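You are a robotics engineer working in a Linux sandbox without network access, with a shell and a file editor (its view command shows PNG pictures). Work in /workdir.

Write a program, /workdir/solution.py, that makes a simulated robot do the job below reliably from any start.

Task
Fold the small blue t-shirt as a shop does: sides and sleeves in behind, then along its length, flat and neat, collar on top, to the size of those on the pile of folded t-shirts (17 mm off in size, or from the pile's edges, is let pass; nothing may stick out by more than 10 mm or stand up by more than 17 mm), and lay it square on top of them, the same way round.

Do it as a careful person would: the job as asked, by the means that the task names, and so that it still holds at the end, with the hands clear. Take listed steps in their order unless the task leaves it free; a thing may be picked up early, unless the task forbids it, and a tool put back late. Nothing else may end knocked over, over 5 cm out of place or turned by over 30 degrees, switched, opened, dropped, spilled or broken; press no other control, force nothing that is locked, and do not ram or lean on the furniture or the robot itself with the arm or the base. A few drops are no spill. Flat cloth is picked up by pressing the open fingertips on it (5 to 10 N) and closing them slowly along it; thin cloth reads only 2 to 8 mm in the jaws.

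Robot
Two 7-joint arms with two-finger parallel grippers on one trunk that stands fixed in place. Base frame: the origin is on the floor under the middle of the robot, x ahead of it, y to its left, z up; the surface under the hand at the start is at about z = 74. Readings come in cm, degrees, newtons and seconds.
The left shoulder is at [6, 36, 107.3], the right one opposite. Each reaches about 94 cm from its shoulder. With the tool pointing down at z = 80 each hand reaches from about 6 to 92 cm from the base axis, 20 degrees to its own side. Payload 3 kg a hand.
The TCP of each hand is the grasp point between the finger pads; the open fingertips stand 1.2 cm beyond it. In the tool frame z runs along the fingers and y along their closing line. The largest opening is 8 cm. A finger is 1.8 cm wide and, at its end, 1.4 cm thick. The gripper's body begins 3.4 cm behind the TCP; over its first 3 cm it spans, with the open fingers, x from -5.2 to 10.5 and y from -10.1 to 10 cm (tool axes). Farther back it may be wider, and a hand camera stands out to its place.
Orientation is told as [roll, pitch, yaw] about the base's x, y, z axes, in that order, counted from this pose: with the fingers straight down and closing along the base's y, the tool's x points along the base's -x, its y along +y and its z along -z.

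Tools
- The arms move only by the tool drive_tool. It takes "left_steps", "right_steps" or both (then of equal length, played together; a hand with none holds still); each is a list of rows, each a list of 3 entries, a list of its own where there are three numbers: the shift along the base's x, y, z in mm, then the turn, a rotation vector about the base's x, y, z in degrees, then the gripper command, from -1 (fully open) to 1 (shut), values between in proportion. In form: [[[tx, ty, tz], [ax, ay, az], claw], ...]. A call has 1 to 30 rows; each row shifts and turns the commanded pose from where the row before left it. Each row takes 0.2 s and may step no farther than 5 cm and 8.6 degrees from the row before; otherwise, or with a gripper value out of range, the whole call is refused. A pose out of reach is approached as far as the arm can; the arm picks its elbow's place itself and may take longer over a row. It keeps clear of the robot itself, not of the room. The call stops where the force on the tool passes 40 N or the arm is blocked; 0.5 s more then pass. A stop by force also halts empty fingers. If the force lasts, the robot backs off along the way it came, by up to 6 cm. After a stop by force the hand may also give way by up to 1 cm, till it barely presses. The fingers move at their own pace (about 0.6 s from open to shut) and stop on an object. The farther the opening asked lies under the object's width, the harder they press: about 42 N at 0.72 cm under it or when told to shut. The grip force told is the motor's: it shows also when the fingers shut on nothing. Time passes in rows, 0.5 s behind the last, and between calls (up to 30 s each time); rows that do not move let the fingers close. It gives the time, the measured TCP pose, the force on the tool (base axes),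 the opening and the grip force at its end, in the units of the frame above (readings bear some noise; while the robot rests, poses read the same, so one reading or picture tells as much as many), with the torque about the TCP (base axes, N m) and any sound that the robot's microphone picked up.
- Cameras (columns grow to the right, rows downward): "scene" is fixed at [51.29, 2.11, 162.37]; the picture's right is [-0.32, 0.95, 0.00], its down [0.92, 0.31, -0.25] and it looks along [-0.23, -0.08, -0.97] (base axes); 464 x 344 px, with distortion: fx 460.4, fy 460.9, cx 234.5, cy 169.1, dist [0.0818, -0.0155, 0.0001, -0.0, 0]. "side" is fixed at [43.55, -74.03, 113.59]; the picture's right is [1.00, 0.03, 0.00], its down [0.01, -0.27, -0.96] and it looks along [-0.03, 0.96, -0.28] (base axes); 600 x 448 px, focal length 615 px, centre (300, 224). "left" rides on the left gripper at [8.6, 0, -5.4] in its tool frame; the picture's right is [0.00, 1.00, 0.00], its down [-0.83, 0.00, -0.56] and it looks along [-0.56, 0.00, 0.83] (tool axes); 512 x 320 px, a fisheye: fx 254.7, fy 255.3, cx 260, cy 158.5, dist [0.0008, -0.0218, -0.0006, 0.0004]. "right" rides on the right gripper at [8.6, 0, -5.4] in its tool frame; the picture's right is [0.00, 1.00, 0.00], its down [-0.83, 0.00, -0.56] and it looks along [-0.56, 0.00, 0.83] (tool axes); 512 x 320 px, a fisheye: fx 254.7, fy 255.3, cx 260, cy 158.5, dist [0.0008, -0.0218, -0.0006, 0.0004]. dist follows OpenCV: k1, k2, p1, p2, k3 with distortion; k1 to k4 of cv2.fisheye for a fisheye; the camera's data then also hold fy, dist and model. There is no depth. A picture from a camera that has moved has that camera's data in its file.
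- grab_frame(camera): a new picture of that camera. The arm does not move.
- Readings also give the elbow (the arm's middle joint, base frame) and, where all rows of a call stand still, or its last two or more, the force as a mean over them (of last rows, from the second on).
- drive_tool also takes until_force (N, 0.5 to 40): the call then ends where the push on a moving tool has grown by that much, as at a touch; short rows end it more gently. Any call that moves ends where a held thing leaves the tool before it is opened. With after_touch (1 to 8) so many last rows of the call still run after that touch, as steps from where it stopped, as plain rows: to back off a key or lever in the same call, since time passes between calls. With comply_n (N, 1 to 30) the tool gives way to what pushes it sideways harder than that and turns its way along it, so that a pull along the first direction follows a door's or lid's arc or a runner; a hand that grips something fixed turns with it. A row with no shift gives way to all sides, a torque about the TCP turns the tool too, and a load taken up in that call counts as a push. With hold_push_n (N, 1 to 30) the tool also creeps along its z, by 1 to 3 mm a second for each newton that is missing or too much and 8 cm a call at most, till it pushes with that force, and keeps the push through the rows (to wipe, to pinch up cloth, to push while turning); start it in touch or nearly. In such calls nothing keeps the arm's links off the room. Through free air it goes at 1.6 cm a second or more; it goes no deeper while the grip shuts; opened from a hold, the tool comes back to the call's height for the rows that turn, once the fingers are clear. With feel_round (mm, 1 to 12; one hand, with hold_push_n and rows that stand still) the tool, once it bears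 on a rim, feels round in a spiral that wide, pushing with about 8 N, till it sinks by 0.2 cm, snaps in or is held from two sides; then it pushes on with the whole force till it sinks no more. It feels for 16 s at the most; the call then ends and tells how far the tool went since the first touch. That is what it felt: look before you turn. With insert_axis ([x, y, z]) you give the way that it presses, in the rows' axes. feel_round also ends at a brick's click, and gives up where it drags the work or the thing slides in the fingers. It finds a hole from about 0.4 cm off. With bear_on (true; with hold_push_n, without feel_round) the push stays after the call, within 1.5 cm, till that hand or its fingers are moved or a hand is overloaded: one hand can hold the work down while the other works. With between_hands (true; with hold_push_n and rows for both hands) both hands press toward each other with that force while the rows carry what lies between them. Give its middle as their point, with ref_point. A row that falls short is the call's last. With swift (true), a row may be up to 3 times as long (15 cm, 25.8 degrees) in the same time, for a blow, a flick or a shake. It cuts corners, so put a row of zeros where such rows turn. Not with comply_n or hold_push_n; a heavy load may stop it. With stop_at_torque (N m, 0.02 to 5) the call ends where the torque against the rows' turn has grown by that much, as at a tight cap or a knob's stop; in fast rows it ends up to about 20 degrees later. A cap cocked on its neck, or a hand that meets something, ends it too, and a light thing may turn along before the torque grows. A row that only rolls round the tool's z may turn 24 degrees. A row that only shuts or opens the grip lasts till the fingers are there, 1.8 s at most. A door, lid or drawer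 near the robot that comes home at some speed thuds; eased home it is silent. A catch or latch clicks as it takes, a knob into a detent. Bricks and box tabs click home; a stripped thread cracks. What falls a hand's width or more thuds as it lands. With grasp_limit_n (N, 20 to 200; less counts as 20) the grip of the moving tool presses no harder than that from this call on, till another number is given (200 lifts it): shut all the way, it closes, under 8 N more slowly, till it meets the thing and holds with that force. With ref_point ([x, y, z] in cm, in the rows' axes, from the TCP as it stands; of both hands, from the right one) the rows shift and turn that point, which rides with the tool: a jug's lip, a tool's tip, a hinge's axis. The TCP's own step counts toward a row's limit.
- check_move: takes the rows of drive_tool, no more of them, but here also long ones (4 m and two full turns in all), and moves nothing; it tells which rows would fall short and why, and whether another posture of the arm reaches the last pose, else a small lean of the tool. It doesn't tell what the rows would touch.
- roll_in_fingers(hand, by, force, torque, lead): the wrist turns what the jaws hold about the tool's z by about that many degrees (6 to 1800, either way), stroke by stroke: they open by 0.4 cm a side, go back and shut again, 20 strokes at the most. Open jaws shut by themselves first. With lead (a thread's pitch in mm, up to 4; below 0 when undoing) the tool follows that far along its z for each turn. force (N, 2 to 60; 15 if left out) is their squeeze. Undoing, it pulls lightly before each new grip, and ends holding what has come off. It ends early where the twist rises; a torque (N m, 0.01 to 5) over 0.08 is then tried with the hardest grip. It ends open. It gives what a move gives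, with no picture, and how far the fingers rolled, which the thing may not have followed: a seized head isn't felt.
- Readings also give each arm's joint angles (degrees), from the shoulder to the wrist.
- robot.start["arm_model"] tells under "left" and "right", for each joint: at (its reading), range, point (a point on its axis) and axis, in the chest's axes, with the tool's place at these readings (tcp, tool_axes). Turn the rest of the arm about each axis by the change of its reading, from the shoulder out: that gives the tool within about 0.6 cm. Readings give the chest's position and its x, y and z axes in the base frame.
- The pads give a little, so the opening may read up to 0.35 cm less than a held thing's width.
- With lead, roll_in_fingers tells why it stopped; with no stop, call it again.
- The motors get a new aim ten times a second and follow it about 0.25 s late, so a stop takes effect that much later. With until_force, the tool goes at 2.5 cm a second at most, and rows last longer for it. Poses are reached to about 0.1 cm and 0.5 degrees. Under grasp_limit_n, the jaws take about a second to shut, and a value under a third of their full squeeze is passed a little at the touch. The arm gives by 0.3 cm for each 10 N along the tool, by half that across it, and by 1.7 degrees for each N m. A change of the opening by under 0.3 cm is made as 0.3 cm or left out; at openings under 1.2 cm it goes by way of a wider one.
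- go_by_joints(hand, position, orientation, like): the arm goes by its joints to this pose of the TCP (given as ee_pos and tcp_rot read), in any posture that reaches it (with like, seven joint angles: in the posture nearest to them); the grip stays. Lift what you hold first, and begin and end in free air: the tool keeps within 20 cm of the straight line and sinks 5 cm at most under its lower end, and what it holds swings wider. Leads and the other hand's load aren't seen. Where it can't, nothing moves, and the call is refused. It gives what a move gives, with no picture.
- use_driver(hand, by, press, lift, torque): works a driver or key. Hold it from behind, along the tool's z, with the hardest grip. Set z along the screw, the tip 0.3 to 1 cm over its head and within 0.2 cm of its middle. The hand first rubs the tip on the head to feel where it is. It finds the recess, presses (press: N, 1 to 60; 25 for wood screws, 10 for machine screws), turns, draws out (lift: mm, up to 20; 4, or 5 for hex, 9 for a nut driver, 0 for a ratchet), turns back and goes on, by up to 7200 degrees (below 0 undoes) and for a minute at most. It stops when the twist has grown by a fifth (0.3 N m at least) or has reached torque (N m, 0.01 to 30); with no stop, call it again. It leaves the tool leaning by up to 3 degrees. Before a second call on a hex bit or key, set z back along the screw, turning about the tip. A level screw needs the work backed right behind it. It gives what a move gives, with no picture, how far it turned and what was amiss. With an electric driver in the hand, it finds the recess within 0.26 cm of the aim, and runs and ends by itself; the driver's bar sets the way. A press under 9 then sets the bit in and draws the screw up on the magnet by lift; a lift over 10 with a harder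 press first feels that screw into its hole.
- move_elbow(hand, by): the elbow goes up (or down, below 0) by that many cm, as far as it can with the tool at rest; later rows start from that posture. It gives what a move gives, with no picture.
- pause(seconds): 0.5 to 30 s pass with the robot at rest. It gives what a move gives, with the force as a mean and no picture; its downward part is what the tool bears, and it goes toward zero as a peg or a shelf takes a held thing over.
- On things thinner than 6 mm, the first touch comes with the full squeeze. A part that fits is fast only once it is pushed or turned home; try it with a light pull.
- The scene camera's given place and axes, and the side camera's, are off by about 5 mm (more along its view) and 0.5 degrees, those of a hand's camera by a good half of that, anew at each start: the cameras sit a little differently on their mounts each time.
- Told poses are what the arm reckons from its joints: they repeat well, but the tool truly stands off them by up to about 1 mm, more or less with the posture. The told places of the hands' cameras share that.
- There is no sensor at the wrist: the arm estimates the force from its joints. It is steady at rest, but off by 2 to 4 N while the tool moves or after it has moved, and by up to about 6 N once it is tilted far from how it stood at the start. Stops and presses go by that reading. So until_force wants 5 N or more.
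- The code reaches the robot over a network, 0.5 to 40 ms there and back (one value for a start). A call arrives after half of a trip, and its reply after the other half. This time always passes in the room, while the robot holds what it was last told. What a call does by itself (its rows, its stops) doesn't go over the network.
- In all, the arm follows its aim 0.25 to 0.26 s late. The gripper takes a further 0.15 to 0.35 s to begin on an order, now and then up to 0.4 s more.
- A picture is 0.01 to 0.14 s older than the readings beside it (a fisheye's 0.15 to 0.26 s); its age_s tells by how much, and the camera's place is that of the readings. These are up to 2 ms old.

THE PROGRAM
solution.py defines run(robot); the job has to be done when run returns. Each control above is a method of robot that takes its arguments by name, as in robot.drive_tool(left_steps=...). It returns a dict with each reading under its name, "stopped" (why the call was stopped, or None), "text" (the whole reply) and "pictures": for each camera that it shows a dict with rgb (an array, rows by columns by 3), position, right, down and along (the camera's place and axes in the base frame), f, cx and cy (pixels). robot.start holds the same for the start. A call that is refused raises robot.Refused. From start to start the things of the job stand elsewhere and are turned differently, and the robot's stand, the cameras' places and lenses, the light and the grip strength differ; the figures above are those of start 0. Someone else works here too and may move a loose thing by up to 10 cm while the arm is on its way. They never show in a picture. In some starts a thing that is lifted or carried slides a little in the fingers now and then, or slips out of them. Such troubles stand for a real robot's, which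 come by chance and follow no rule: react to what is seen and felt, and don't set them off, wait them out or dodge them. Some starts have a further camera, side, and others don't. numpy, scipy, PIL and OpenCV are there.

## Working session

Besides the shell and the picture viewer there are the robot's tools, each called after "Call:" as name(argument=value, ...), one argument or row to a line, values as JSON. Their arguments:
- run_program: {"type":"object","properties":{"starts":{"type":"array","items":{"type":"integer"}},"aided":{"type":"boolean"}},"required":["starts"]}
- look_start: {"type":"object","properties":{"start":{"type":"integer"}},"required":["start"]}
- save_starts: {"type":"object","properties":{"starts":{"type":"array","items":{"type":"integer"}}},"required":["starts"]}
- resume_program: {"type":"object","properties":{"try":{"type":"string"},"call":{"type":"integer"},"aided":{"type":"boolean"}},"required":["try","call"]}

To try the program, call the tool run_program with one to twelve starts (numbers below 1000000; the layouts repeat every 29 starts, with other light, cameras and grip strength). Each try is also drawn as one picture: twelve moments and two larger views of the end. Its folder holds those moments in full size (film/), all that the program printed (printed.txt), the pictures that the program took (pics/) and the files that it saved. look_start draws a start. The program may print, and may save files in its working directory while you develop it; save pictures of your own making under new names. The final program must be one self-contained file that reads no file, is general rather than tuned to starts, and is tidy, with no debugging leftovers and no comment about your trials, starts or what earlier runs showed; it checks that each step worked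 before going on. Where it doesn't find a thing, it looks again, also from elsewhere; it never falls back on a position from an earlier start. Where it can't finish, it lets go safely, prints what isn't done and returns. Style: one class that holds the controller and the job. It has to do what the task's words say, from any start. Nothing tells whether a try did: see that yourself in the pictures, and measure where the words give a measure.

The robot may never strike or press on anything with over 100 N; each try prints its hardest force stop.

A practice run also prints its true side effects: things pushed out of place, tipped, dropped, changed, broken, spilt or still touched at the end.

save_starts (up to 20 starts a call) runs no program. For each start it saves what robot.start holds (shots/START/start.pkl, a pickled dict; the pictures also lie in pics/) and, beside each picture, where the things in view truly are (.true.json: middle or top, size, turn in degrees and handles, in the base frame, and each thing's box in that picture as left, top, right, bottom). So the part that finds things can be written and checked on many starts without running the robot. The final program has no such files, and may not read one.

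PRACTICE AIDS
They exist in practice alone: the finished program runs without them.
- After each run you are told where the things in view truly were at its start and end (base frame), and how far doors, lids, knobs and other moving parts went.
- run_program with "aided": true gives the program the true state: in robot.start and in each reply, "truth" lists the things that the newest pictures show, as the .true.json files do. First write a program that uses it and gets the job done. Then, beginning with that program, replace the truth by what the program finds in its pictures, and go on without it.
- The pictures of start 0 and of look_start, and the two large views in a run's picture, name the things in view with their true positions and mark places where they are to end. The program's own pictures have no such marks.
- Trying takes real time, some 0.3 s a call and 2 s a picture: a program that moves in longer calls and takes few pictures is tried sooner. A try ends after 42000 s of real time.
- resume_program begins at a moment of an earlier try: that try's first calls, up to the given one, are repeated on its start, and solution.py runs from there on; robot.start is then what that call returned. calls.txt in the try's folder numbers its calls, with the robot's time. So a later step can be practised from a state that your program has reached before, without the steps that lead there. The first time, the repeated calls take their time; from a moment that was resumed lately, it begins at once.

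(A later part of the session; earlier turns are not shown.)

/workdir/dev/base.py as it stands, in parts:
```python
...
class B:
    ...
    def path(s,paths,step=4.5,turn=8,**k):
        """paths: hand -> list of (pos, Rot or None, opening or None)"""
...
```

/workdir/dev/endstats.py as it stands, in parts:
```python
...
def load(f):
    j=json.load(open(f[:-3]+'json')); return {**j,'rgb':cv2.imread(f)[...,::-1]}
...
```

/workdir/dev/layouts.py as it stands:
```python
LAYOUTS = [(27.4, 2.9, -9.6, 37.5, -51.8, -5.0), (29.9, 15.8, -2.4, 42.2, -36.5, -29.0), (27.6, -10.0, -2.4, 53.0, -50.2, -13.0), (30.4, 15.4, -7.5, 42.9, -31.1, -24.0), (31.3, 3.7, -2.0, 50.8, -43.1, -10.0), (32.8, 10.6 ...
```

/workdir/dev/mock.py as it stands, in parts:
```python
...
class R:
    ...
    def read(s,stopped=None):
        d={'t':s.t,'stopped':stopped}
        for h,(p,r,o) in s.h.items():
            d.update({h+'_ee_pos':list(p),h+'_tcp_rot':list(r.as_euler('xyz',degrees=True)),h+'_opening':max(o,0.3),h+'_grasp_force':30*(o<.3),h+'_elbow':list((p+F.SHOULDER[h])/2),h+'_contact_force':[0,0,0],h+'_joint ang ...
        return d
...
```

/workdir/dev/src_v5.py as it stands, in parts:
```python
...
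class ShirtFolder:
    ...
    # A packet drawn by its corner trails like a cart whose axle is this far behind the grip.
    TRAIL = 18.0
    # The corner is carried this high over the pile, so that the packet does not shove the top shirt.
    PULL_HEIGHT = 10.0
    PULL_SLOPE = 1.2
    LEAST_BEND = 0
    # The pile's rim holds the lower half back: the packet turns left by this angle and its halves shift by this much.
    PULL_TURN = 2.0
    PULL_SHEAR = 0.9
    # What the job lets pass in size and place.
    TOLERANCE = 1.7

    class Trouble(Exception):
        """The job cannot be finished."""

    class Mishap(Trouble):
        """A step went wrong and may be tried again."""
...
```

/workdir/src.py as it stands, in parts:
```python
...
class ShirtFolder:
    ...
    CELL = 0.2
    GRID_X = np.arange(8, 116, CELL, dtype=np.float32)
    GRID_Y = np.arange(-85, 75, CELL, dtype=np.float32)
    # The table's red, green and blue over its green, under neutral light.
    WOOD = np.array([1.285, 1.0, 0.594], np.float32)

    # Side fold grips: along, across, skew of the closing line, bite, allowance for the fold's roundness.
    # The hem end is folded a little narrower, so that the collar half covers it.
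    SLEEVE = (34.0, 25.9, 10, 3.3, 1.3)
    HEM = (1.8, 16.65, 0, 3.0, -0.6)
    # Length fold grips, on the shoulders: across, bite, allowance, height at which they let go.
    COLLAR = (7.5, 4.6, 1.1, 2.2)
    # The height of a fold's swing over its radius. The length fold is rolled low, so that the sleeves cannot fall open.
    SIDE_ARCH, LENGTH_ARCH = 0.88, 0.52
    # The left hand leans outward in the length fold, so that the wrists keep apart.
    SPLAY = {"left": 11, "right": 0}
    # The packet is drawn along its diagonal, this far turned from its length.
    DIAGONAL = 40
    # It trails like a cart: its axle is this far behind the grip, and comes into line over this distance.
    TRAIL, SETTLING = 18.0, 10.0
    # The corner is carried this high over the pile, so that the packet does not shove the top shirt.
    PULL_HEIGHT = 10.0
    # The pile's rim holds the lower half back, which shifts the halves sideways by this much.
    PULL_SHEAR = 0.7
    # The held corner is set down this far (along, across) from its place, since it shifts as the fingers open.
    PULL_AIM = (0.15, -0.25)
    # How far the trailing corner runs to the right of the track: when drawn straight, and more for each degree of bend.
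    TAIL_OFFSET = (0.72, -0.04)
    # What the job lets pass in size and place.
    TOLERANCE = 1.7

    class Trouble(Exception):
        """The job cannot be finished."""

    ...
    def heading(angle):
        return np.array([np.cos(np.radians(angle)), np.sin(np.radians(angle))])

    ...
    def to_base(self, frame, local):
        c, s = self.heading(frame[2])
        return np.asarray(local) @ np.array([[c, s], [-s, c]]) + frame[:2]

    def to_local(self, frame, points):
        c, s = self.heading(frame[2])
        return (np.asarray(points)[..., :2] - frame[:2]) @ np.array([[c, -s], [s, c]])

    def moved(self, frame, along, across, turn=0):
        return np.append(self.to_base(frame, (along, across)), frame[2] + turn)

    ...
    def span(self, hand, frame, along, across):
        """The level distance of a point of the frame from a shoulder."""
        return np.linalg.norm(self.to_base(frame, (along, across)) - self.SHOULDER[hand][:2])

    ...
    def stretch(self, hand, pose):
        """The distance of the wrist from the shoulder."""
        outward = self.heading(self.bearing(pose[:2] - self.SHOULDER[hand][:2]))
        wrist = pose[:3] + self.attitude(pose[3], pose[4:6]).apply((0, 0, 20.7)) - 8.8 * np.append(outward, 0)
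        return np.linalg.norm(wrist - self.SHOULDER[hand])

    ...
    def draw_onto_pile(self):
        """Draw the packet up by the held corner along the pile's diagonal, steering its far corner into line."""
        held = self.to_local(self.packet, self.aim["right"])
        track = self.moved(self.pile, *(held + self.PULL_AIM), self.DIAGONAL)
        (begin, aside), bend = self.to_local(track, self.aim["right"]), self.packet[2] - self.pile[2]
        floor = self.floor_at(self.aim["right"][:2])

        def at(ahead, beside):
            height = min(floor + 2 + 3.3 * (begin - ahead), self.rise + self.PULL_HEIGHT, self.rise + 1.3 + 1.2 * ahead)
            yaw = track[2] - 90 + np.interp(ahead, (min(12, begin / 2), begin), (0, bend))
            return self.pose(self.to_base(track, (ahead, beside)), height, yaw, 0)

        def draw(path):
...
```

View /tmp/m.png

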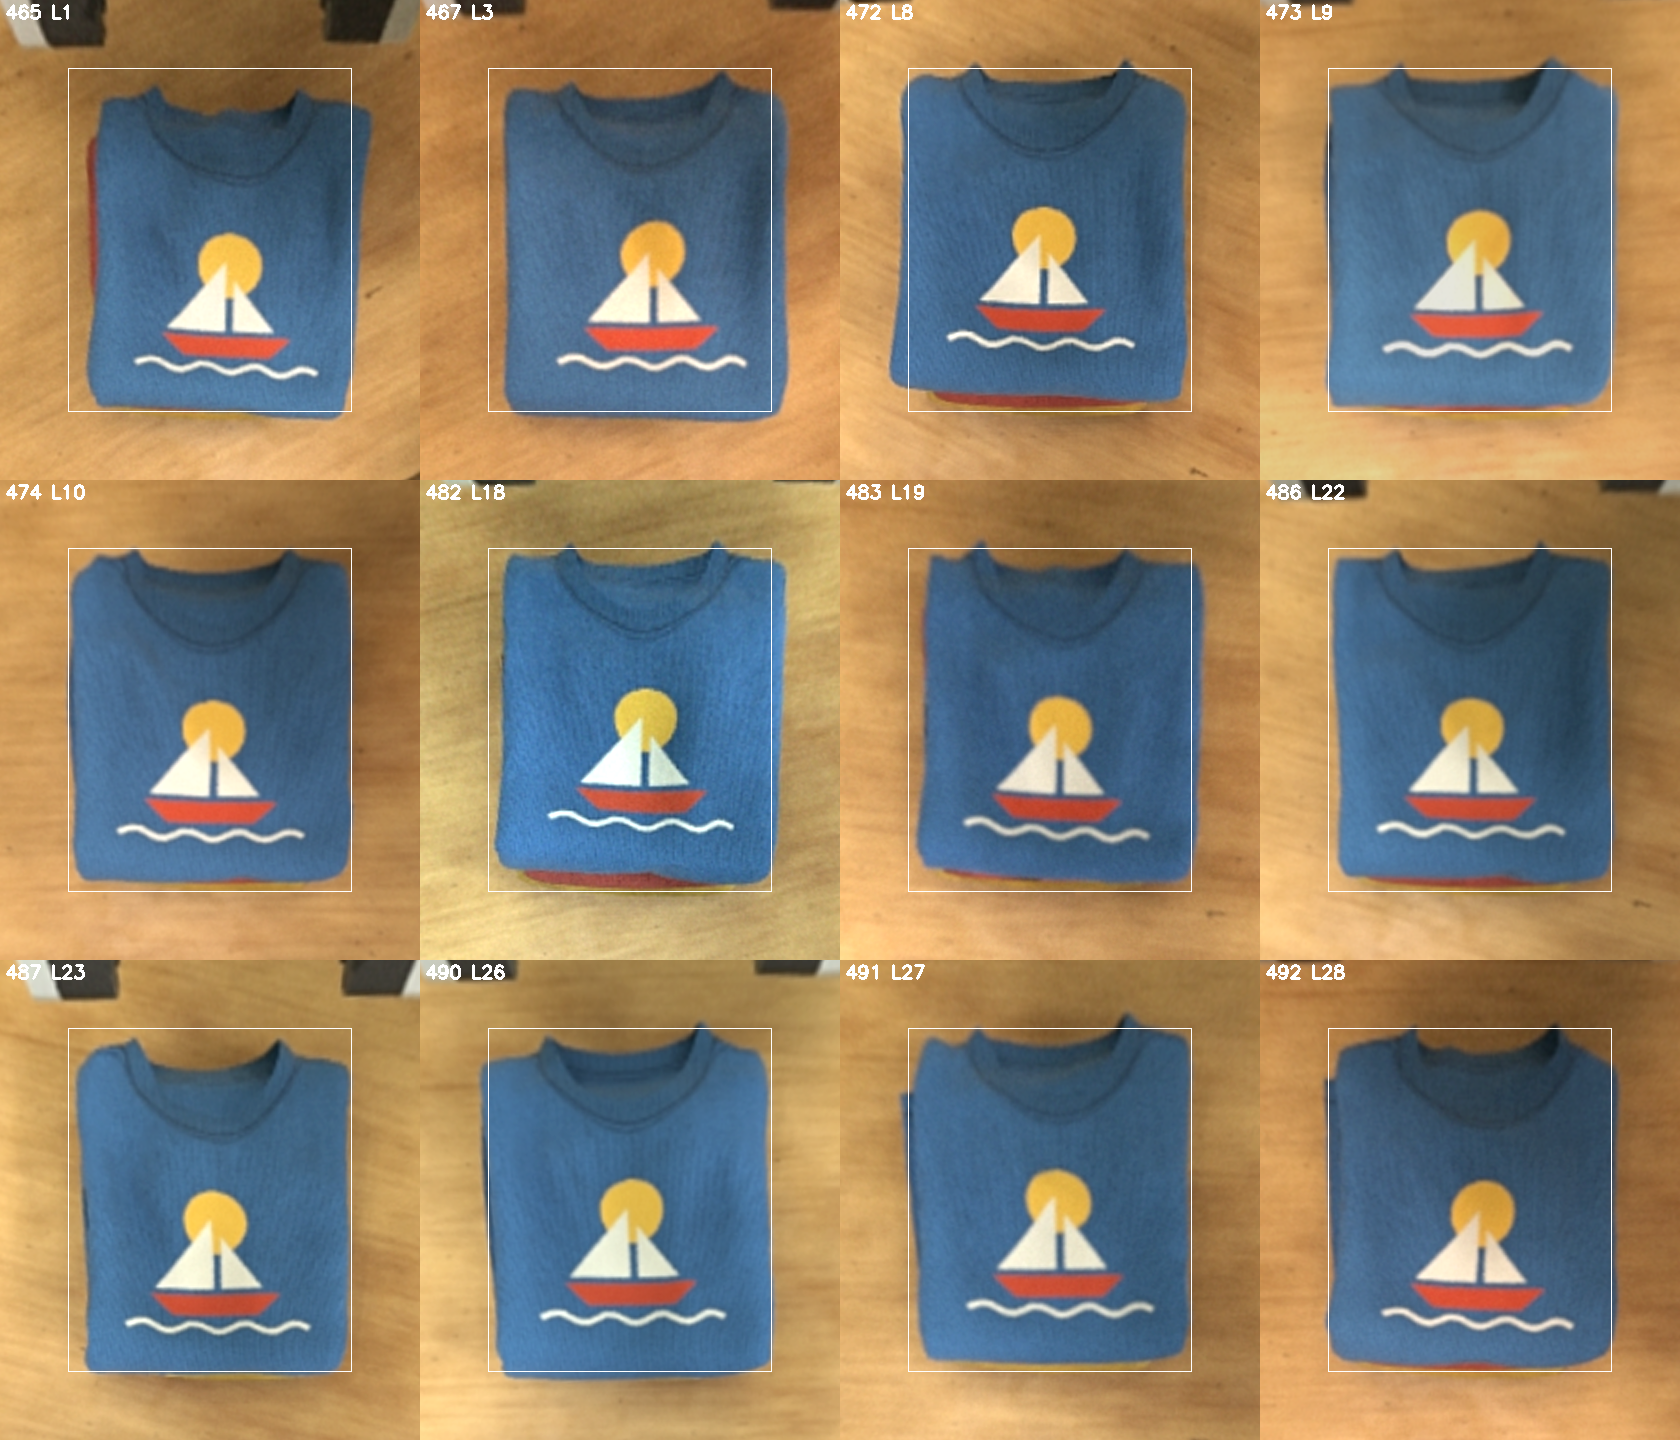

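```bash
cd /workdir && cp dev/ends.txt dev/ends_v10.txt; cat > dev/ends_v11.txt <<'E'
421 44.0 -49.0 54.3 -43.9 50.7 -44.2 51.8 -46.1
422 47.7 -56.4 58.7 -56.1 56.7 -54.7 56.2 -58.1
423 45.1 -50.3 56.3 -54.3 52.8 -51.9 51.5 -53.6
427 54.4 -45.3 65.0 -42.6 62.4 -41.6 62.4 -46.7
430 51.0 -39.1 61.2 -33.1 55.6 -33.7 57.4 -37.3
435 37.0 -52.1 47.5 -52.9 46.6 -51.5 45.9 -54.5
437 52.2 -49.7 63.5 -51.8 60.6 -49.5 59.3 -53.2
441 53.4 -33.5 62.8 -28.0 61.4 -28.7 61.4 -30.6
442 58.5 -34.6 69.0 -39.5 66.9 -36.7 64.4 -40.1
448 37.9 -29.7 49.2 -28.0 45.1 -25.9 45.9 -29.0
455 37.8 -43.1 49.3 -43.8 46.2 -41.8 45.6 -45.4
460 51.0 -50.1 62.8 -49.2 58.3 -47.6 58.7 -50.4
E
cat > dev/ends_v12.txt <<'E'
465 40.8 -36.8 50.5 -42.1 49.0 -40.4 47.3 -42.3
467 41.6 -31.4 52.1 -35.8 49.9 -33.2 47.2 -36.8
472 53.9 -38.9 64.5 -34.2 60.7 -33.7 62.1 -37.7
473 43.9 -41.0 55.6 -42.1 52.0 -39.1 51.7 -43.1
474 39.2 -41.3 50.4 -41.7 48.2 -39.1 47.8 -43.3
482 59.3 -39.8 70.2 -42.6 68.1 -39.9 65.6 -44.0
483 61.3 -38.2 72.4 -36.6 69.9 -36.3 69.6 -39.6
486 47.7 -40.7 58.5 -37.0 56.0 -36.4 56.3 -41.3
487 51.7 -48.4 62.1 -45.0 59.7 -44.4 60.6 -47.4
490 56.0 -43.5 67.8 -43.7 63.8 -41.0 63.6 -45.1
491 60.7 -34.6 72.2 -34.5 68.7 -31.1 68.8 -34.0
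492 44.8 -37.0 55.9 -37.8 53.7 -35.3 52.8 -37.6
E
cat > dev/nearpile.py <<'E'
import sys; sys.path[:0]=['/workdir']
import numpy as np, src
exec(open('/workdir/dev/layouts.py').read())
np.set_printoptions(precision=2,suppress=True,linewidth=220,floatmode='fixed',sign='+')
F=src.ShirtFolder.__new__(src.ShirtFolder); F.table=74.0
rows=[]
for tag,aim in (('old',(-.2,-.2)),('v10',(-.2,-.2)),('v11',(.15,-.25)),('v12',(.15,-.25))):
    for r in np.loadtxt(f'/workdir/dev/ends_{tag}.txt'):
        P=np.array(LAYOUTS[int(r[0])%29][3:]); q=F.to_local(P,r[1:].reshape(4,2))
        pose=F.pose(F.to_base(P,(-8.6,-6.9)),5.5,P[2]-50,0); st=F.stretch('right',pose)
        rows.append((st,int(r[0]),int(r[0])%29,tag,q[0]-aim,q[1]-aim))
rows.sort(key=lambda r:r[0])
for lo,hi in ((0,20),(20,22),(22,24),(24,30),(30,36),(36,60)):
    R=[r for r in rows if lo<=r[0]<hi]
    if R: print(lo,hi,len(R),sorted({r[2] for r in R}),'com',np.mean([r[4] for r in R],0),np.std([r[4] for r in R],0),'neck',np.mean([r[5] for r in R],0),np.std([r[5] for r in R],0))
for r in rows[:22]: print('%.1f'%r[0],*r[1:])
E
python dev/nearpile.py; for s in 349 351 361 358 357 356 360; do echo $s $(grep 'Tred' runs/037_start$s/log.txt | head -1) $(grep '^measure_folded red' runs/037_start$s/log.txt | tail -1); done; grep -v '^    J\|Tred\|Tblue' runs/037_start351/log.txt | tail -12 | cut -c1-200; python -c "
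import json,glob
print([t for t in json.load(open(glob.glob('shots/3/**/*scene*.true.json',recursive=True)[0]))])" | cut -c1-1800
```

```text
0 20 13 [1, 3, 13, 20] com [-1.29 +0.21] [+0.37 +0.46] neck [+10.01  +0.57] [+0.41 +0.78]
20 22 4 [10] com [-1.06 +0.29] [+0.22 +0.20] neck [+10.03  +0.71] [+0.17 +0.57]
22 24 10 [0, 9, 14, 28] com [-0.71 +0.29] [+0.28 +0.33] neck [+10.46  +0.33] [+0.45 +0.69]
24 30 10 [4, 11, 12, 17, 22] com [-0.66 +0.31] [+0.31 +0.27] neck [+10.86  +0.64] [+0.38 +0.64]
30 36 17 [2, 5, 6, 7, 15, 16, 18, 24, 25] com [-0.67 +0.42] [+0.30 +0.25] neck [+10.77  +0.51] [+0.40 +0.75]
36 60 11 [8, 19, 21, 23, 26, 27] com [-0.71 +0.42] [+0.40 +0.34] neck [+10.57  +0.74] [+0.52 +0.49]
17.7 291 1 old [-1.21 -0.35] [+10.09  -0.72]
17.7 407 1 v10 [-1.72 +0.16] [+10.05  +1.20]
17.7 349 1 v10 [-0.88 +0.29] [+10.18  +0.36]
17.7 465 1 v12 [-1.23 -0.69] [+9.82 -0.62]
17.8 419 13 v10 [-1.73 +0.78] [+9.57 +1.74]
17.8 361 13 v10 [-0.53 +0.65] [+10.96  +1.06]
17.8 448 13 v11 [-0.80 +0.58] [+10.62  +0.09]
18.5 293 3 old [-1.19 +0.13] [+9.65 +0.36]
18.5 409 3 v10 [-1.51 +0.10] [+9.84 +0.44]
18.5 351 3 v10 [-1.54 +0.41] [+9.84 +1.65]
18.5 467 3 v12 [-1.22 -0.55] [+10.17  -0.30]
19.4 310 20 old [-1.77 +0.66] [+9.39 +0.82]
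19.4 455 20 v11 [-1.50 +0.59] [+10.00  +1.29]
20.2 300 10 old [-1.10 +0.38] [+10.09  +0.87]
20.2 416 10 v10 [-0.80 -0.02] [+10.00  +0.07]
20.2 358 10 v10 [-1.40 +0.27] [+9.78 +1.57]
20.2 474 10 v12 [-0.96 +0.54] [+10.25  +0.33]
23.0 299 9 old [-1.00 +0.10] [+10.03  +0.26]
23.0 415 9 v10 [-1.38 -0.14] [+10.15  +0.07]
23.0 357 9 v10 [-0.54 +0.64] [+10.63  +1.51]
23.0 473 9 v12 [-0.37 +0.43] [+11.38  +0.36]
23.3 319 0 old [-0.78 +1.02] [+11.11  +1.76]
349 Tred [ 42.2 -36.5 77.1] -29.0 measure_folded red [ 41.98 -36.49 -27.87] [21.62 17.69]
351 Tred [ 42.9 -31.1 77.1] -24.0 measure_folded red [ 42.5 -31.08 -23.48] [21.2 17.39]
361 Tred [ 38.6 -29.9 77.1] 11.0 measure_folded red [ 38.16 -30.01 12.23] [21.44 17.61]
358 Tred [ 40. -41.6 77.1] -1.0 measure_folded red [ 39.66 -41.57 -0.27] [21.89 17.92]
357 Tred [ 44.1 -41.2 77.1] -5.0 measure_folded red [ 44.18 -41.21 -3.71] [21.49 17.59]
356 Tred [ 54.1 -39. 77.1] 26.0 measure_folded red [ 53.67 -39.44 27.39] [21.67 17.8 ]
360 Tred [ 50.1 -36.8 77.1] 11.0 measure_folded red [ 49.5 -37.13 12.61] [22.18 18.24]
  t=190.0  |r [47.19, -30.41, 89.26] err[ 0.12  0.24 -0.07] F[0.2, -0.7, 1.0] o0.72 g13
  look 21
tail [14.5  -1.15] 2.3
  t=191.6  |r [40.14, -32.85, 88.98] err[ 0.17  0.22 -0.05] F[0.5, -0.1, 0.7] o0.72 g14
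  t=193.1  |r [33.33, -33.45, 80.83] err[0.18 0.19 0.01] F[2.5, 0.6, 2.4] o0.72 g13
  t=194.8  |r [31.81, -33.87, 87.82] err[ 0.09  0.2  -0.  ] F[0.4, 0.0, 0.1] o3.03 g0
lay_on_pile None
  t=198.3  |r [40.38, -30.14, 103.91] err[ 0.13  0.18 -0.01] F[1.8, -0.4, 1.5] o4.02 g0
  look 22
square_up [ 42.02 -30.74 -21.52] [17.72 17.39]
measure_folded blue [ 42.11 -30.77 -21.52] [21.98 17.76]
lies_on_pile True
['time_s', 'things']
```

```bash
cd /workdir && python - <<'E'
s=open('dev/src_v12.py').read()
def rep(a,b):
    global s
    assert s.count(a)==1,a
    s=s.replace(a,b)
rep('SLEEVE = (34.0, 25.9, 10, 3.3, 1.3)','SLEEVE = (34.0, 25.9, 10, 3.3, 1.4)')
rep('COLLAR = (7.5, 4.6, 1.1, 2.2)','COLLAR = (7.5, 4.6, 1.35, 2.2)')
rep('PULL_SHEAR = 0.7','PULL_SHEAR = 0.9')
rep('PULL_AIM = (0.15, -0.25)','PULL_AIM = (-0.1, -0.15)')
rep('''        track = self.moved(self.pile, *(held + self.PULL_AIM), self.DIAGONAL)
''','''        # Close to its shoulder the hand leans inward, and so sets the corner down farther in.
        short = np.interp(self.span("right", self.pile, *held), (28, 32), (0.55, 0))
        track = self.moved(self.pile, *(held + self.PULL_AIM + short * self.heading(15)), self.DIAGONAL)
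''')
open('src.py','w').write(s)
E
for L in 1 13 27; do python dev/mock.py $L | tail -2; done; cp src.py dev/src_v13.py; ls runs/043_start465/film runs/043_start491/film | tr '\n' ' '
```

```text
The shirt lies on the pile, folded to 22.7 by 18.9 cm; the pile measures 22.9 by 18.9 cm.
1 t=142 cpu 7 far 65.7pinch 69.0pinch near 23.9letgo2 20.2letgo1 gap 5.2 letgo2 ARMS
The shirt lies on the pile, folded to 22.7 by 18.9 cm; the pile measures 22.9 by 18.9 cm.
13 t=139 cpu 6 far 66.1pinch 69.0letgo2 near 23.9letgo2 21.7letgo1 gap 5.2 letgo2 ARMS
The shirt lies on the pile, folded to 22.7 by 19.0 cm; the pile measures 22.9 by 18.9 cm.
27 t=134 cpu 8 far 68.3pinch 70.2pinch near 25.5letgo2 34.2after gap 5.8 turn0 ARMS letgo22:14.8
runs/043_start465/film: 00_0s.png 01_1s.png 02_13s.png 03_36s.png 04_53s.png 05_67s.png 06_82s.png 07_97s.png 08_108s.png 09_139s.png 10_159s.png 11_175s.png  runs/043_start491/film: 00_0s.png 01_0s.png 02_23s.png 03_37s.png 04_52s.png 05_64s.png 06_80s.png 07_94s.png 08_110s.png 09_127s.png 10_154s.png 11_166s.png 
```

View /workdir/runs/043_start465/film.png

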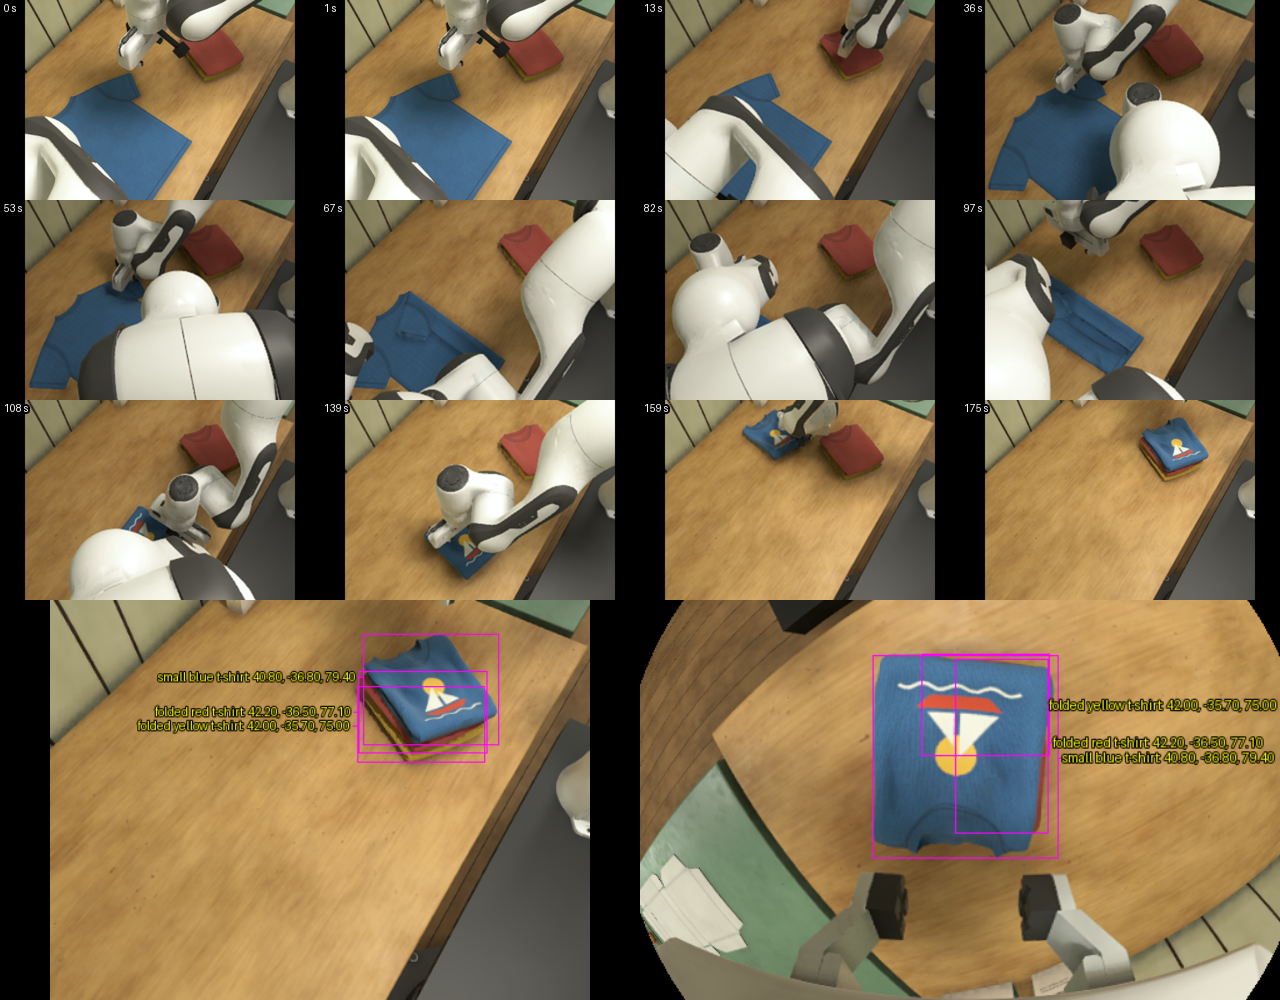

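```bash
cd /workdir && cp src.py solution.py && python -c "import solution"
```

```text
(no output)
```

Call:
run_program(
  starts=[493,494,496,497,499,503,505,506,513,514,517,520],
)

```text
start 493: the program ran to its end; ended at 163 s after 96 calls; force stops 0; side effects: none; picture: runs/044_start493/film.png
truly, at the start (base frame, cm): small blue t-shirt middle [50.2, -0.9, 74.2], its own corners (two of the hem, then the upper outer ends) [[24.6, -13.5, 74.2], [30.2, 19.4, 74.2], [65.7, 22.0, 74.3], [57.2, -27.7, 74.3]], the middle of its top edge [70.2, -4.3, 74.2], 100% lying open; folded red t-shirt middle [37.5, -51.8, 77.1], turned -95.0 degrees; folded yellow t-shirt middle [37.4, -52.0, 75.0], turned -98.0 degrees
truly, at the end (base frame, cm): small blue t-shirt middle [36.5, -51.4, 79.4], its own corners (two of the hem, then the upper outer ends) [[44.7, -51.1, 79.6], [44.1, -53.7, 79.0], [41.5, -46.8, 79.1], [40.0, -56.5, 79.5]], the middle of its top edge [48.1, -51.9, 78.3], 27% lying open; folded red t-shirt middle [37.5, -51.8, 77.1], turned -95.0 degrees; folded yellow t-shirt middle [37.4, -52.0, 75.0], turned -98.0 degrees
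The shirt lies on the pile, folded to 22.3 by 18.0 cm; the pile measures 22.4 by 18.6 cm.

start 494: the program ran to its end; ended at 180 s after 101 calls; force stops 0; side effects: none; picture: runs/044_start494/film.png
truly, at the start (base frame, cm): small blue t-shirt middle [53.0, 14.8, 74.2], its own corners (two of the hem, then the upper outer ends) [[29.2, -0.9, 74.2], [30.6, 32.4, 74.2], [65.6, 39.5, 74.3], [63.4, -10.9, 74.3]], the middle of its top edge [73.3, 13.9, 74.2], 100% lying open
truly, at the end (base frame, cm): small blue t-shirt middle [42.7, -36.6, 79.4], its own corners (two of the hem, then the upper outer ends) [[50.6, -39.8, 79.6], [48.4, -41.4, 79.3], [49.5, -35.2, 79.3], [43.6, -42.8, 79.9]], the middle of its top edge [52.0, -42.1, 78.2], 27% lying open; folded red t-shirt middle [42.2, -36.5, 77.1], turned -119.0 degrees; folded yellow t-shirt middle [42.0, -35.7, 75.0], turned -121.0 degrees
The shirt lies on the pile, folded to 22.0 by 18.3 cm; the pile measures 23.0 by 19.1 cm.

start 496: the program ran to its end; ended at 160 s after 95 calls; force stops 0; side effects: none; picture: runs/044_start496/film.png
truly, at the start (base frame, cm): small blue t-shirt middle [53.3, 12.4, 74.2], its own corners (two of the hem, then the upper outer ends) [[28.2, -1.1, 74.2], [32.5, 31.9, 74.2], [68.0, 35.9, 74.3], [61.2, -14.1, 74.2]], the middle of its top edge [73.4, 9.7, 74.2], 100% lying open; folded red t-shirt middle [42.9, -31.1, 77.1], turned -114.0 degrees; folded yellow t-shirt middle [42.7, -30.2, 75.0], turned -117.0 degrees; box of laundry bluing middle [88.5, -41.0, 80.0], turned -85.0 degrees
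truly, at the end (base frame, cm): small blue t-shirt middle [42.1, -31.5, 79.3], its own corners (two of the hem, then the upper outer ends) [[50.5, -33.2, 79.1], [48.0, -37.9, 79.0], [46.5, -31.6, 78.7], [43.6, -37.5, 80.0]], the middle of its top edge [51.9, -36.9, 78.3], 29% lying open; folded red t-shirt middle [42.9, -31.1, 77.1], turned -114.0 degrees; folded yellow t-shirt middle [42.7, -30.2, 75.0], turned -117.0 degrees
The shirt lies on the pile, folded to 22.4 by 19.4 cm; the pile measures 23.3 by 19.3 cm.

start 497: the program ran to its end; ended at 167 s after 94 calls; force stops 0; side effects: none; picture: runs/044_start497/film.png
truly, at the start (base frame, cm): small blue t-shirt middle [54.4, 3.0, 74.2], its own corners (two of the hem, then the upper outer ends) [[30.7, -12.9, 74.2], [31.9, 20.4, 74.2], [66.8, 27.8, 74.3], [65.0, -22.7, 74.3]], the middle of its top edge [74.7, 2.2, 74.2], 100% lying open; folded red t-shirt middle [50.8, -43.1, 77.1], turned -100.0 degrees; folded yellow t-shirt middle [50.6, -43.2, 75.0], turned -103.0 degrees
truly, at the end (base frame, cm): small blue t-shirt middle [50.4, -42.7, 79.4], its own corners (two of the hem, then the upper outer ends) [[57.8, -42.5, 79.4], [57.4, -45.3, 79.2], [56.1, -38.9, 79.2], [54.2, -46.9, 79.7]], the middle of its top edge [62.1, -45.6, 78.4], 29% lying open; folded red t-shirt middle [50.8, -43.1, 77.1], turned -100.0 degrees; folded yellow t-shirt middle [50.6, -43.2, 75.0], turned -103.0 degrees
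The shirt lies on the pile, folded to 23.5 by 19.0 cm; the pile measures 23.3 by 19.3 cm.

start 499: the program ran to its end; ended at 172 s after 103 calls; force stops 0; side effects: none; picture: runs/044_start499/film.png
truly, at the start (base frame, cm): small blue t-shirt middle [52.9, 6.8, 74.2], its own corners (two of the hem, then the upper outer ends) [[26.4, -3.6, 74.2], [34.5, 28.7, 74.2], [70.2, 28.5, 74.3], [57.8, -20.5, 74.3]], the middle of its top edge [72.6, 1.8, 74.2], 100% lying open; folded red t-shirt middle [53.9, -33.4, 77.1], turned -62.0 degrees; folded yellow t-shirt middle [53.6, -33.5, 75.0], turned -65.0 degrees; box of laundry bluing middle [88.5, -46.0, 80.0], turned -85.0 degrees
truly, at the end (base frame, cm): small blue t-shirt middle [52.8, -33.2, 79.3], its own corners (two of the hem, then the upper outer ends) [[59.0, -27.6, 79.6], [60.6, -30.2, 79.2], [53.7, -27.1, 79.4], [59.0, -35.9, 79.8]], the middle of its top edge [62.9, -27.5, 78.3], 28% lying open; folded red t-shirt middle [53.9, -33.4, 77.1], turned -62.0 degrees; folded yellow t-shirt middle [53.6, -33.5, 75.0], turned -65.0 degrees; box of laundry bluing middle [88.5, -46.0, 80.0], turned -85.0 degrees
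The shirt lies on the pile, folded to 22.6 by 18.7 cm; the pile measures 22.9 by 19.0 cm.

start 503: the program ran to its end; ended at 165 s after 95 calls; force stops 0; side effects: none; picture: runs/044_start503/film.png
truly, at the start (base frame, cm): small blue t-shirt middle [52.2, 9.3, 74.2], its own corners (two of the hem, then the upper outer ends) [[29.6, -8.1, 74.2], [28.6, 25.2, 74.2], [62.9, 34.9, 74.3], [64.5, -15.6, 74.3]], the middle of its top edge [72.5, 9.9, 74.2], 100% lying open; folded red t-shirt middle [40.0, -41.6, 77.1], turned -91.0 degrees
truly, at the end (base frame, cm): small blue t-shirt middle [39.2, -41.1, 79.4], its own corners (two of the hem, then the upper outer ends) [[47.6, -40.4, 79.6], [47.0, -43.4, 79.5], [43.5, -36.0, 79.1], [42.1, -46.6, 79.6]], the middle of its top edge [50.3, -41.6, 78.3], 27% lying open; folded red t-shirt middle [40.0, -41.7, 77.1], turned -91.0 degrees; folded yellow t-shirt middle [39.8, -41.5, 75.0], turned -94.0 degrees
The shirt lies on the pile, folded to 21.7 by 18.0 cm; the pile measures 22.7 by 18.8 cm.

start 505: the program ran to its end; ended at 156 s after 95 calls; force stops 0; side effects: none; picture: runs/044_start505/film.png
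truly, at the start (base frame, cm): small blue t-shirt middle [48.5, 12.7, 74.2], its own corners (two of the hem, then the upper outer ends) [[29.3, -8.4, 74.2], [22.4, 24.1, 74.2], [54.5, 39.8, 74.3], [65.0, -9.6, 74.3]], the middle of its top edge [68.3, 17.0, 74.2], 100% lying open; folded red t-shirt middle [50.0, -36.8, 77.1], turned -79.0 degrees; folded yellow t-shirt middle [50.0, -35.9, 75.0], turned -82.0 degrees
truly, at the end (base frame, cm): small blue t-shirt middle [49.1, -37.0, 79.3], its own corners (two of the hem, then the upper outer ends) [[56.7, -34.0, 79.1], [56.8, -37.3, 79.0], [52.9, -31.1, 79.3], [54.3, -40.9, 79.6]], the middle of its top edge [60.6, -34.8, 78.3], 28% lying open; folded red t-shirt middle [50.0, -36.8, 77.1], turned -79.0 degrees; folded yellow t-shirt middle [50.0, -35.9, 75.0], turned -82.0 degrees
The shirt lies on the pile, folded to 22.5 by 18.7 cm; the pile measures 22.8 by 18.9 cm.

start 506: the program ran to its end; ended at 175 s after 102 calls; force stops 0; side effects: none; picture: runs/044_start506/film.png
truly, at the start (base frame, cm): small blue t-shirt middle [50.2, 17.1, 74.2], its own corners (two of the hem, then the upper outer ends) [[25.0, 3.8, 74.2], [29.6, 36.8, 74.2], [65.0, 40.5, 74.3], [58.1, -9.5, 74.3]], the middle of its top edge [70.3, 14.3, 74.2], 100% lying open; folded red t-shirt middle [38.6, -29.9, 77.1], turned -79.0 degrees; folded yellow t-shirt middle [38.5, -29.0, 75.0], turned -82.0 degrees
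truly, at the end (base frame, cm): small blue t-shirt middle [37.8, -29.7, 79.3], its own corners (two of the hem, then the upper outer ends) [[45.8, -26.7, 79.7], [46.2, -29.7, 79.1], [40.7, -24.6, 79.2], [42.1, -34.3, 79.6]], the middle of its top edge [48.7, -27.0, 78.3], 27% lying open; folded red t-shirt middle [38.6, -30.0, 77.1], turned -79.0 degrees; folded yellow t-shirt middle [38.5, -29.0, 75.0], turned -82.0 degrees
The shirt lies on the pile, folded to 21.8 by 18.4 cm; the pile measures 22.7 by 18.8 cm.

start 513: the program ran to its end; ended at 169 s after 98 calls; force stops 0; side effects: none; picture: runs/044_start513/film.png
truly, at the start (base frame, cm): small blue t-shirt middle [47.4, 1.3, 74.2], its own corners (two of the hem, then the upper outer ends) [[24.3, -15.5, 74.2], [24.2, 17.8, 74.2], [58.8, 26.6, 74.3], [59.0, -23.9, 74.3]], the middle of its top edge [67.7, 1.4, 74.2], 100% lying open; folded red t-shirt middle [39.1, -43.6, 77.1], turned -97.0 degrees; folded yellow t-shirt middle [38.9, -43.9, 75.0], turned -100.0 degrees
truly, at the end (base frame, cm): small blue t-shirt middle [39.2, -43.0, 79.2], its own corners (two of the hem, then the upper outer ends) [[47.4, -42.7, 79.1], [47.2, -46.3, 79.2], [44.2, -39.4, 79.1], [42.9, -48.5, 79.6]], the middle of its top edge [50.5, -44.3, 78.2], 28% lying open; folded red t-shirt middle [39.1, -43.6, 77.1], turned -97.0 degrees; folded yellow t-shirt middle [38.9, -43.9, 75.0], turned -100.0 degrees
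The shirt lies on the pile, folded to 22.2 by 19.0 cm; the pile measures 23.1 by 19.1 cm.

start 514: the program ran to its end; ended at 156 s after 93 calls; force stops 0; side effects: none; picture: runs/044_start514/film.png
truly, at the start (base frame, cm): small blue t-shirt middle [55.3, 4.5, 74.2], its own corners (two of the hem, then the upper outer ends) [[29.0, -6.5, 74.2], [36.5, 25.9, 74.2], [72.2, 26.4, 74.3], [60.8, -22.7, 74.3]], the middle of its top edge [75.0, -0.1, 74.2], 100% lying open; folded red t-shirt middle [55.3, -45.4, 77.1], turned -78.0 degrees; folded yellow t-shirt middle [55.2, -44.5, 75.0], turned -80.0 degrees
truly, at the end (base frame, cm): small blue t-shirt middle [54.6, -45.2, 79.3], its own corners (two of the hem, then the upper outer ends) [[62.2, -41.8, 79.7], [62.6, -44.9, 79.3], [58.2, -39.4, 79.2], [59.1, -49.8, 79.6]], the middle of its top edge [65.7, -42.9, 78.3], 28% lying open; folded red t-shirt middle [55.3, -45.4, 77.1], turned -78.0 degrees; folded yellow t-shirt middle [55.2, -44.5, 75.0], turned -80.0 degrees
The shirt lies on the pile, folded to 22.4 by 18.3 cm; the pile measures 22.9 by 19.0 cm.

start 517: the program ran to its end; ended at 165 s after 94 calls; force stops 0; side effects: none; picture: runs/044_start517/film.png
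truly, at the start (base frame, cm): small blue t-shirt middle [43.3, 6.7, 74.2], its own corners (two of the hem, then the upper outer ends) [[20.2, -10.0, 74.2], [20.1, 23.3, 74.2], [54.7, 32.0, 74.3], [54.9, -18.5, 74.3]], the middle of its top edge [63.6, 6.7, 74.2], 100% lying open; folded red t-shirt middle [51.4, -38.6, 77.1], turned -56.0 degrees; folded yellow t-shirt middle [51.0, -38.7, 75.0], turned -59.0 degrees; box of laundry bluing middle [88.5, -46.0, 80.0], turned -85.0 degrees
truly, at the end (base frame, cm): small blue t-shirt middle [50.3, -39.0, 79.3], its own corners (two of the hem, then the upper outer ends) [[56.4, -33.5, 79.1], [58.2, -35.5, 79.1], [51.0, -33.1, 79.1], [55.1, -41.3, 79.4]], the middle of its top edge [59.5, -32.1, 78.3], 28% lying open; folded red t-shirt middle [51.4, -38.6, 77.1], turned -56.0 degrees; folded yellow t-shirt middle [51.0, -38.7, 75.0], turned -59.0 degrees
The shirt lies on the pile, folded to 22.3 by 18.4 cm; the pile measures 22.8 by 18.9 cm.

start 520: the program ran to its end; ended at 180 s after 100 calls; force stops 0; side effects: none; picture: runs/044_start520/film.png
truly, at the start (base frame, cm): small blue t-shirt middle [59.1, 15.5, 74.2], its own corners (two of the hem, then the upper outer ends) [[36.9, -2.4, 74.2], [35.1, 30.9, 74.2], [69.2, 41.3, 74.3], [71.9, -9.1, 74.3]], the middle of its top edge [79.4, 16.6, 74.2], 100% lying open; folded red t-shirt middle [61.4, -34.7, 77.1], turned -88.0 degrees; folded yellow t-shirt middle [61.3, -34.2, 75.0], turned -90.0 degrees
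truly, at the end (base frame, cm): small blue t-shirt middle [60.7, -34.8, 79.3], its own corners (two of the hem, then the upper outer ends) [[68.8, -32.9, 79.1], [68.2, -36.9, 79.0], [65.1, -30.1, 79.2], [64.7, -39.7, 79.6]], the middle of its top edge [72.2, -33.8, 78.3], 27% lying open; folded red t-shirt middle [61.4, -34.7, 77.1], turned -88.0 degrees; folded yellow t-shirt middle [61.3, -34.2, 75.0], turned -90.0 degrees
The shirt lies on the pile, folded to 22.7 by 18.8 cm; the pile measures 23.0 by 19.1 cm.
```

```bash
cd /workdir; cmp src.py solution.py && cmp solution.py runs/044_start493/solution.py && echo same; python dev/endstats.py runs/044_*; rm -f /tmp/m.png; python dev/endview.py runs/044_*
```

```text
same
start  L   heading  left(fold,collar) right(fold,collar) fold collar | length width
493  0 [+2.8 -0.5 +0.5 -0.6 -1.0 +0.1 -0.2 -0.7 -0.9]
494  1 [-3.0 -0.2 -0.4 -0.9 +0.1 -1.0 +0.5 -1.0 -0.6]
496  3 [-3.6 -0.3 -1.2 +0.8 +1.7 +0.5 -0.4 -0.5 +0.4]
497  4 [-0.9 +0.0 -0.1 -0.1 +0.4 +0.0 +1.1 +0.7 +0.1]
499  6 [+3.5 -0.2 +0.7 -0.1 -0.7 -0.7 +0.5 -0.4 -0.2]
503 10 [-2.2 +0.1 -0.5 -0.8 -0.3 -0.0 -0.8 -1.2 -1.0]
505 12 [+1.5 -0.7 -0.1 -0.0 +0.1 -0.5 +0.6 -0.4 -0.3]
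506 13 [+1.4 +0.3 +0.6 -0.7 -1.0 -0.1 -0.9 -1.1 -0.5]
513 20 [+0.3 -0.2 +0.2 -0.2 -0.1 -1.2 +0.8 -0.7 -0.0]
514 21 [-0.3 -0.2 -0.2 -0.5 -0.3 -0.4 +0.3 -0.6 -0.6]
517 24 [+3.1 -0.4 +0.2 -0.0 -0.7 +0.3 -0.4 -0.7 -0.5]
520 27 [+0.8 -0.4 -0.0 +0.1 +0.1 -0.3 +0.4 -0.2 -0.1]
mean   [+0.3 -0.2 -0.0 -0.3 -0.1 -0.3 +0.1 -0.6 -0.3]
std    [+2.3 +0.3 +0.5 +0.5 +0.7 +0.5 +0.6 +0.5 +0.4]
```

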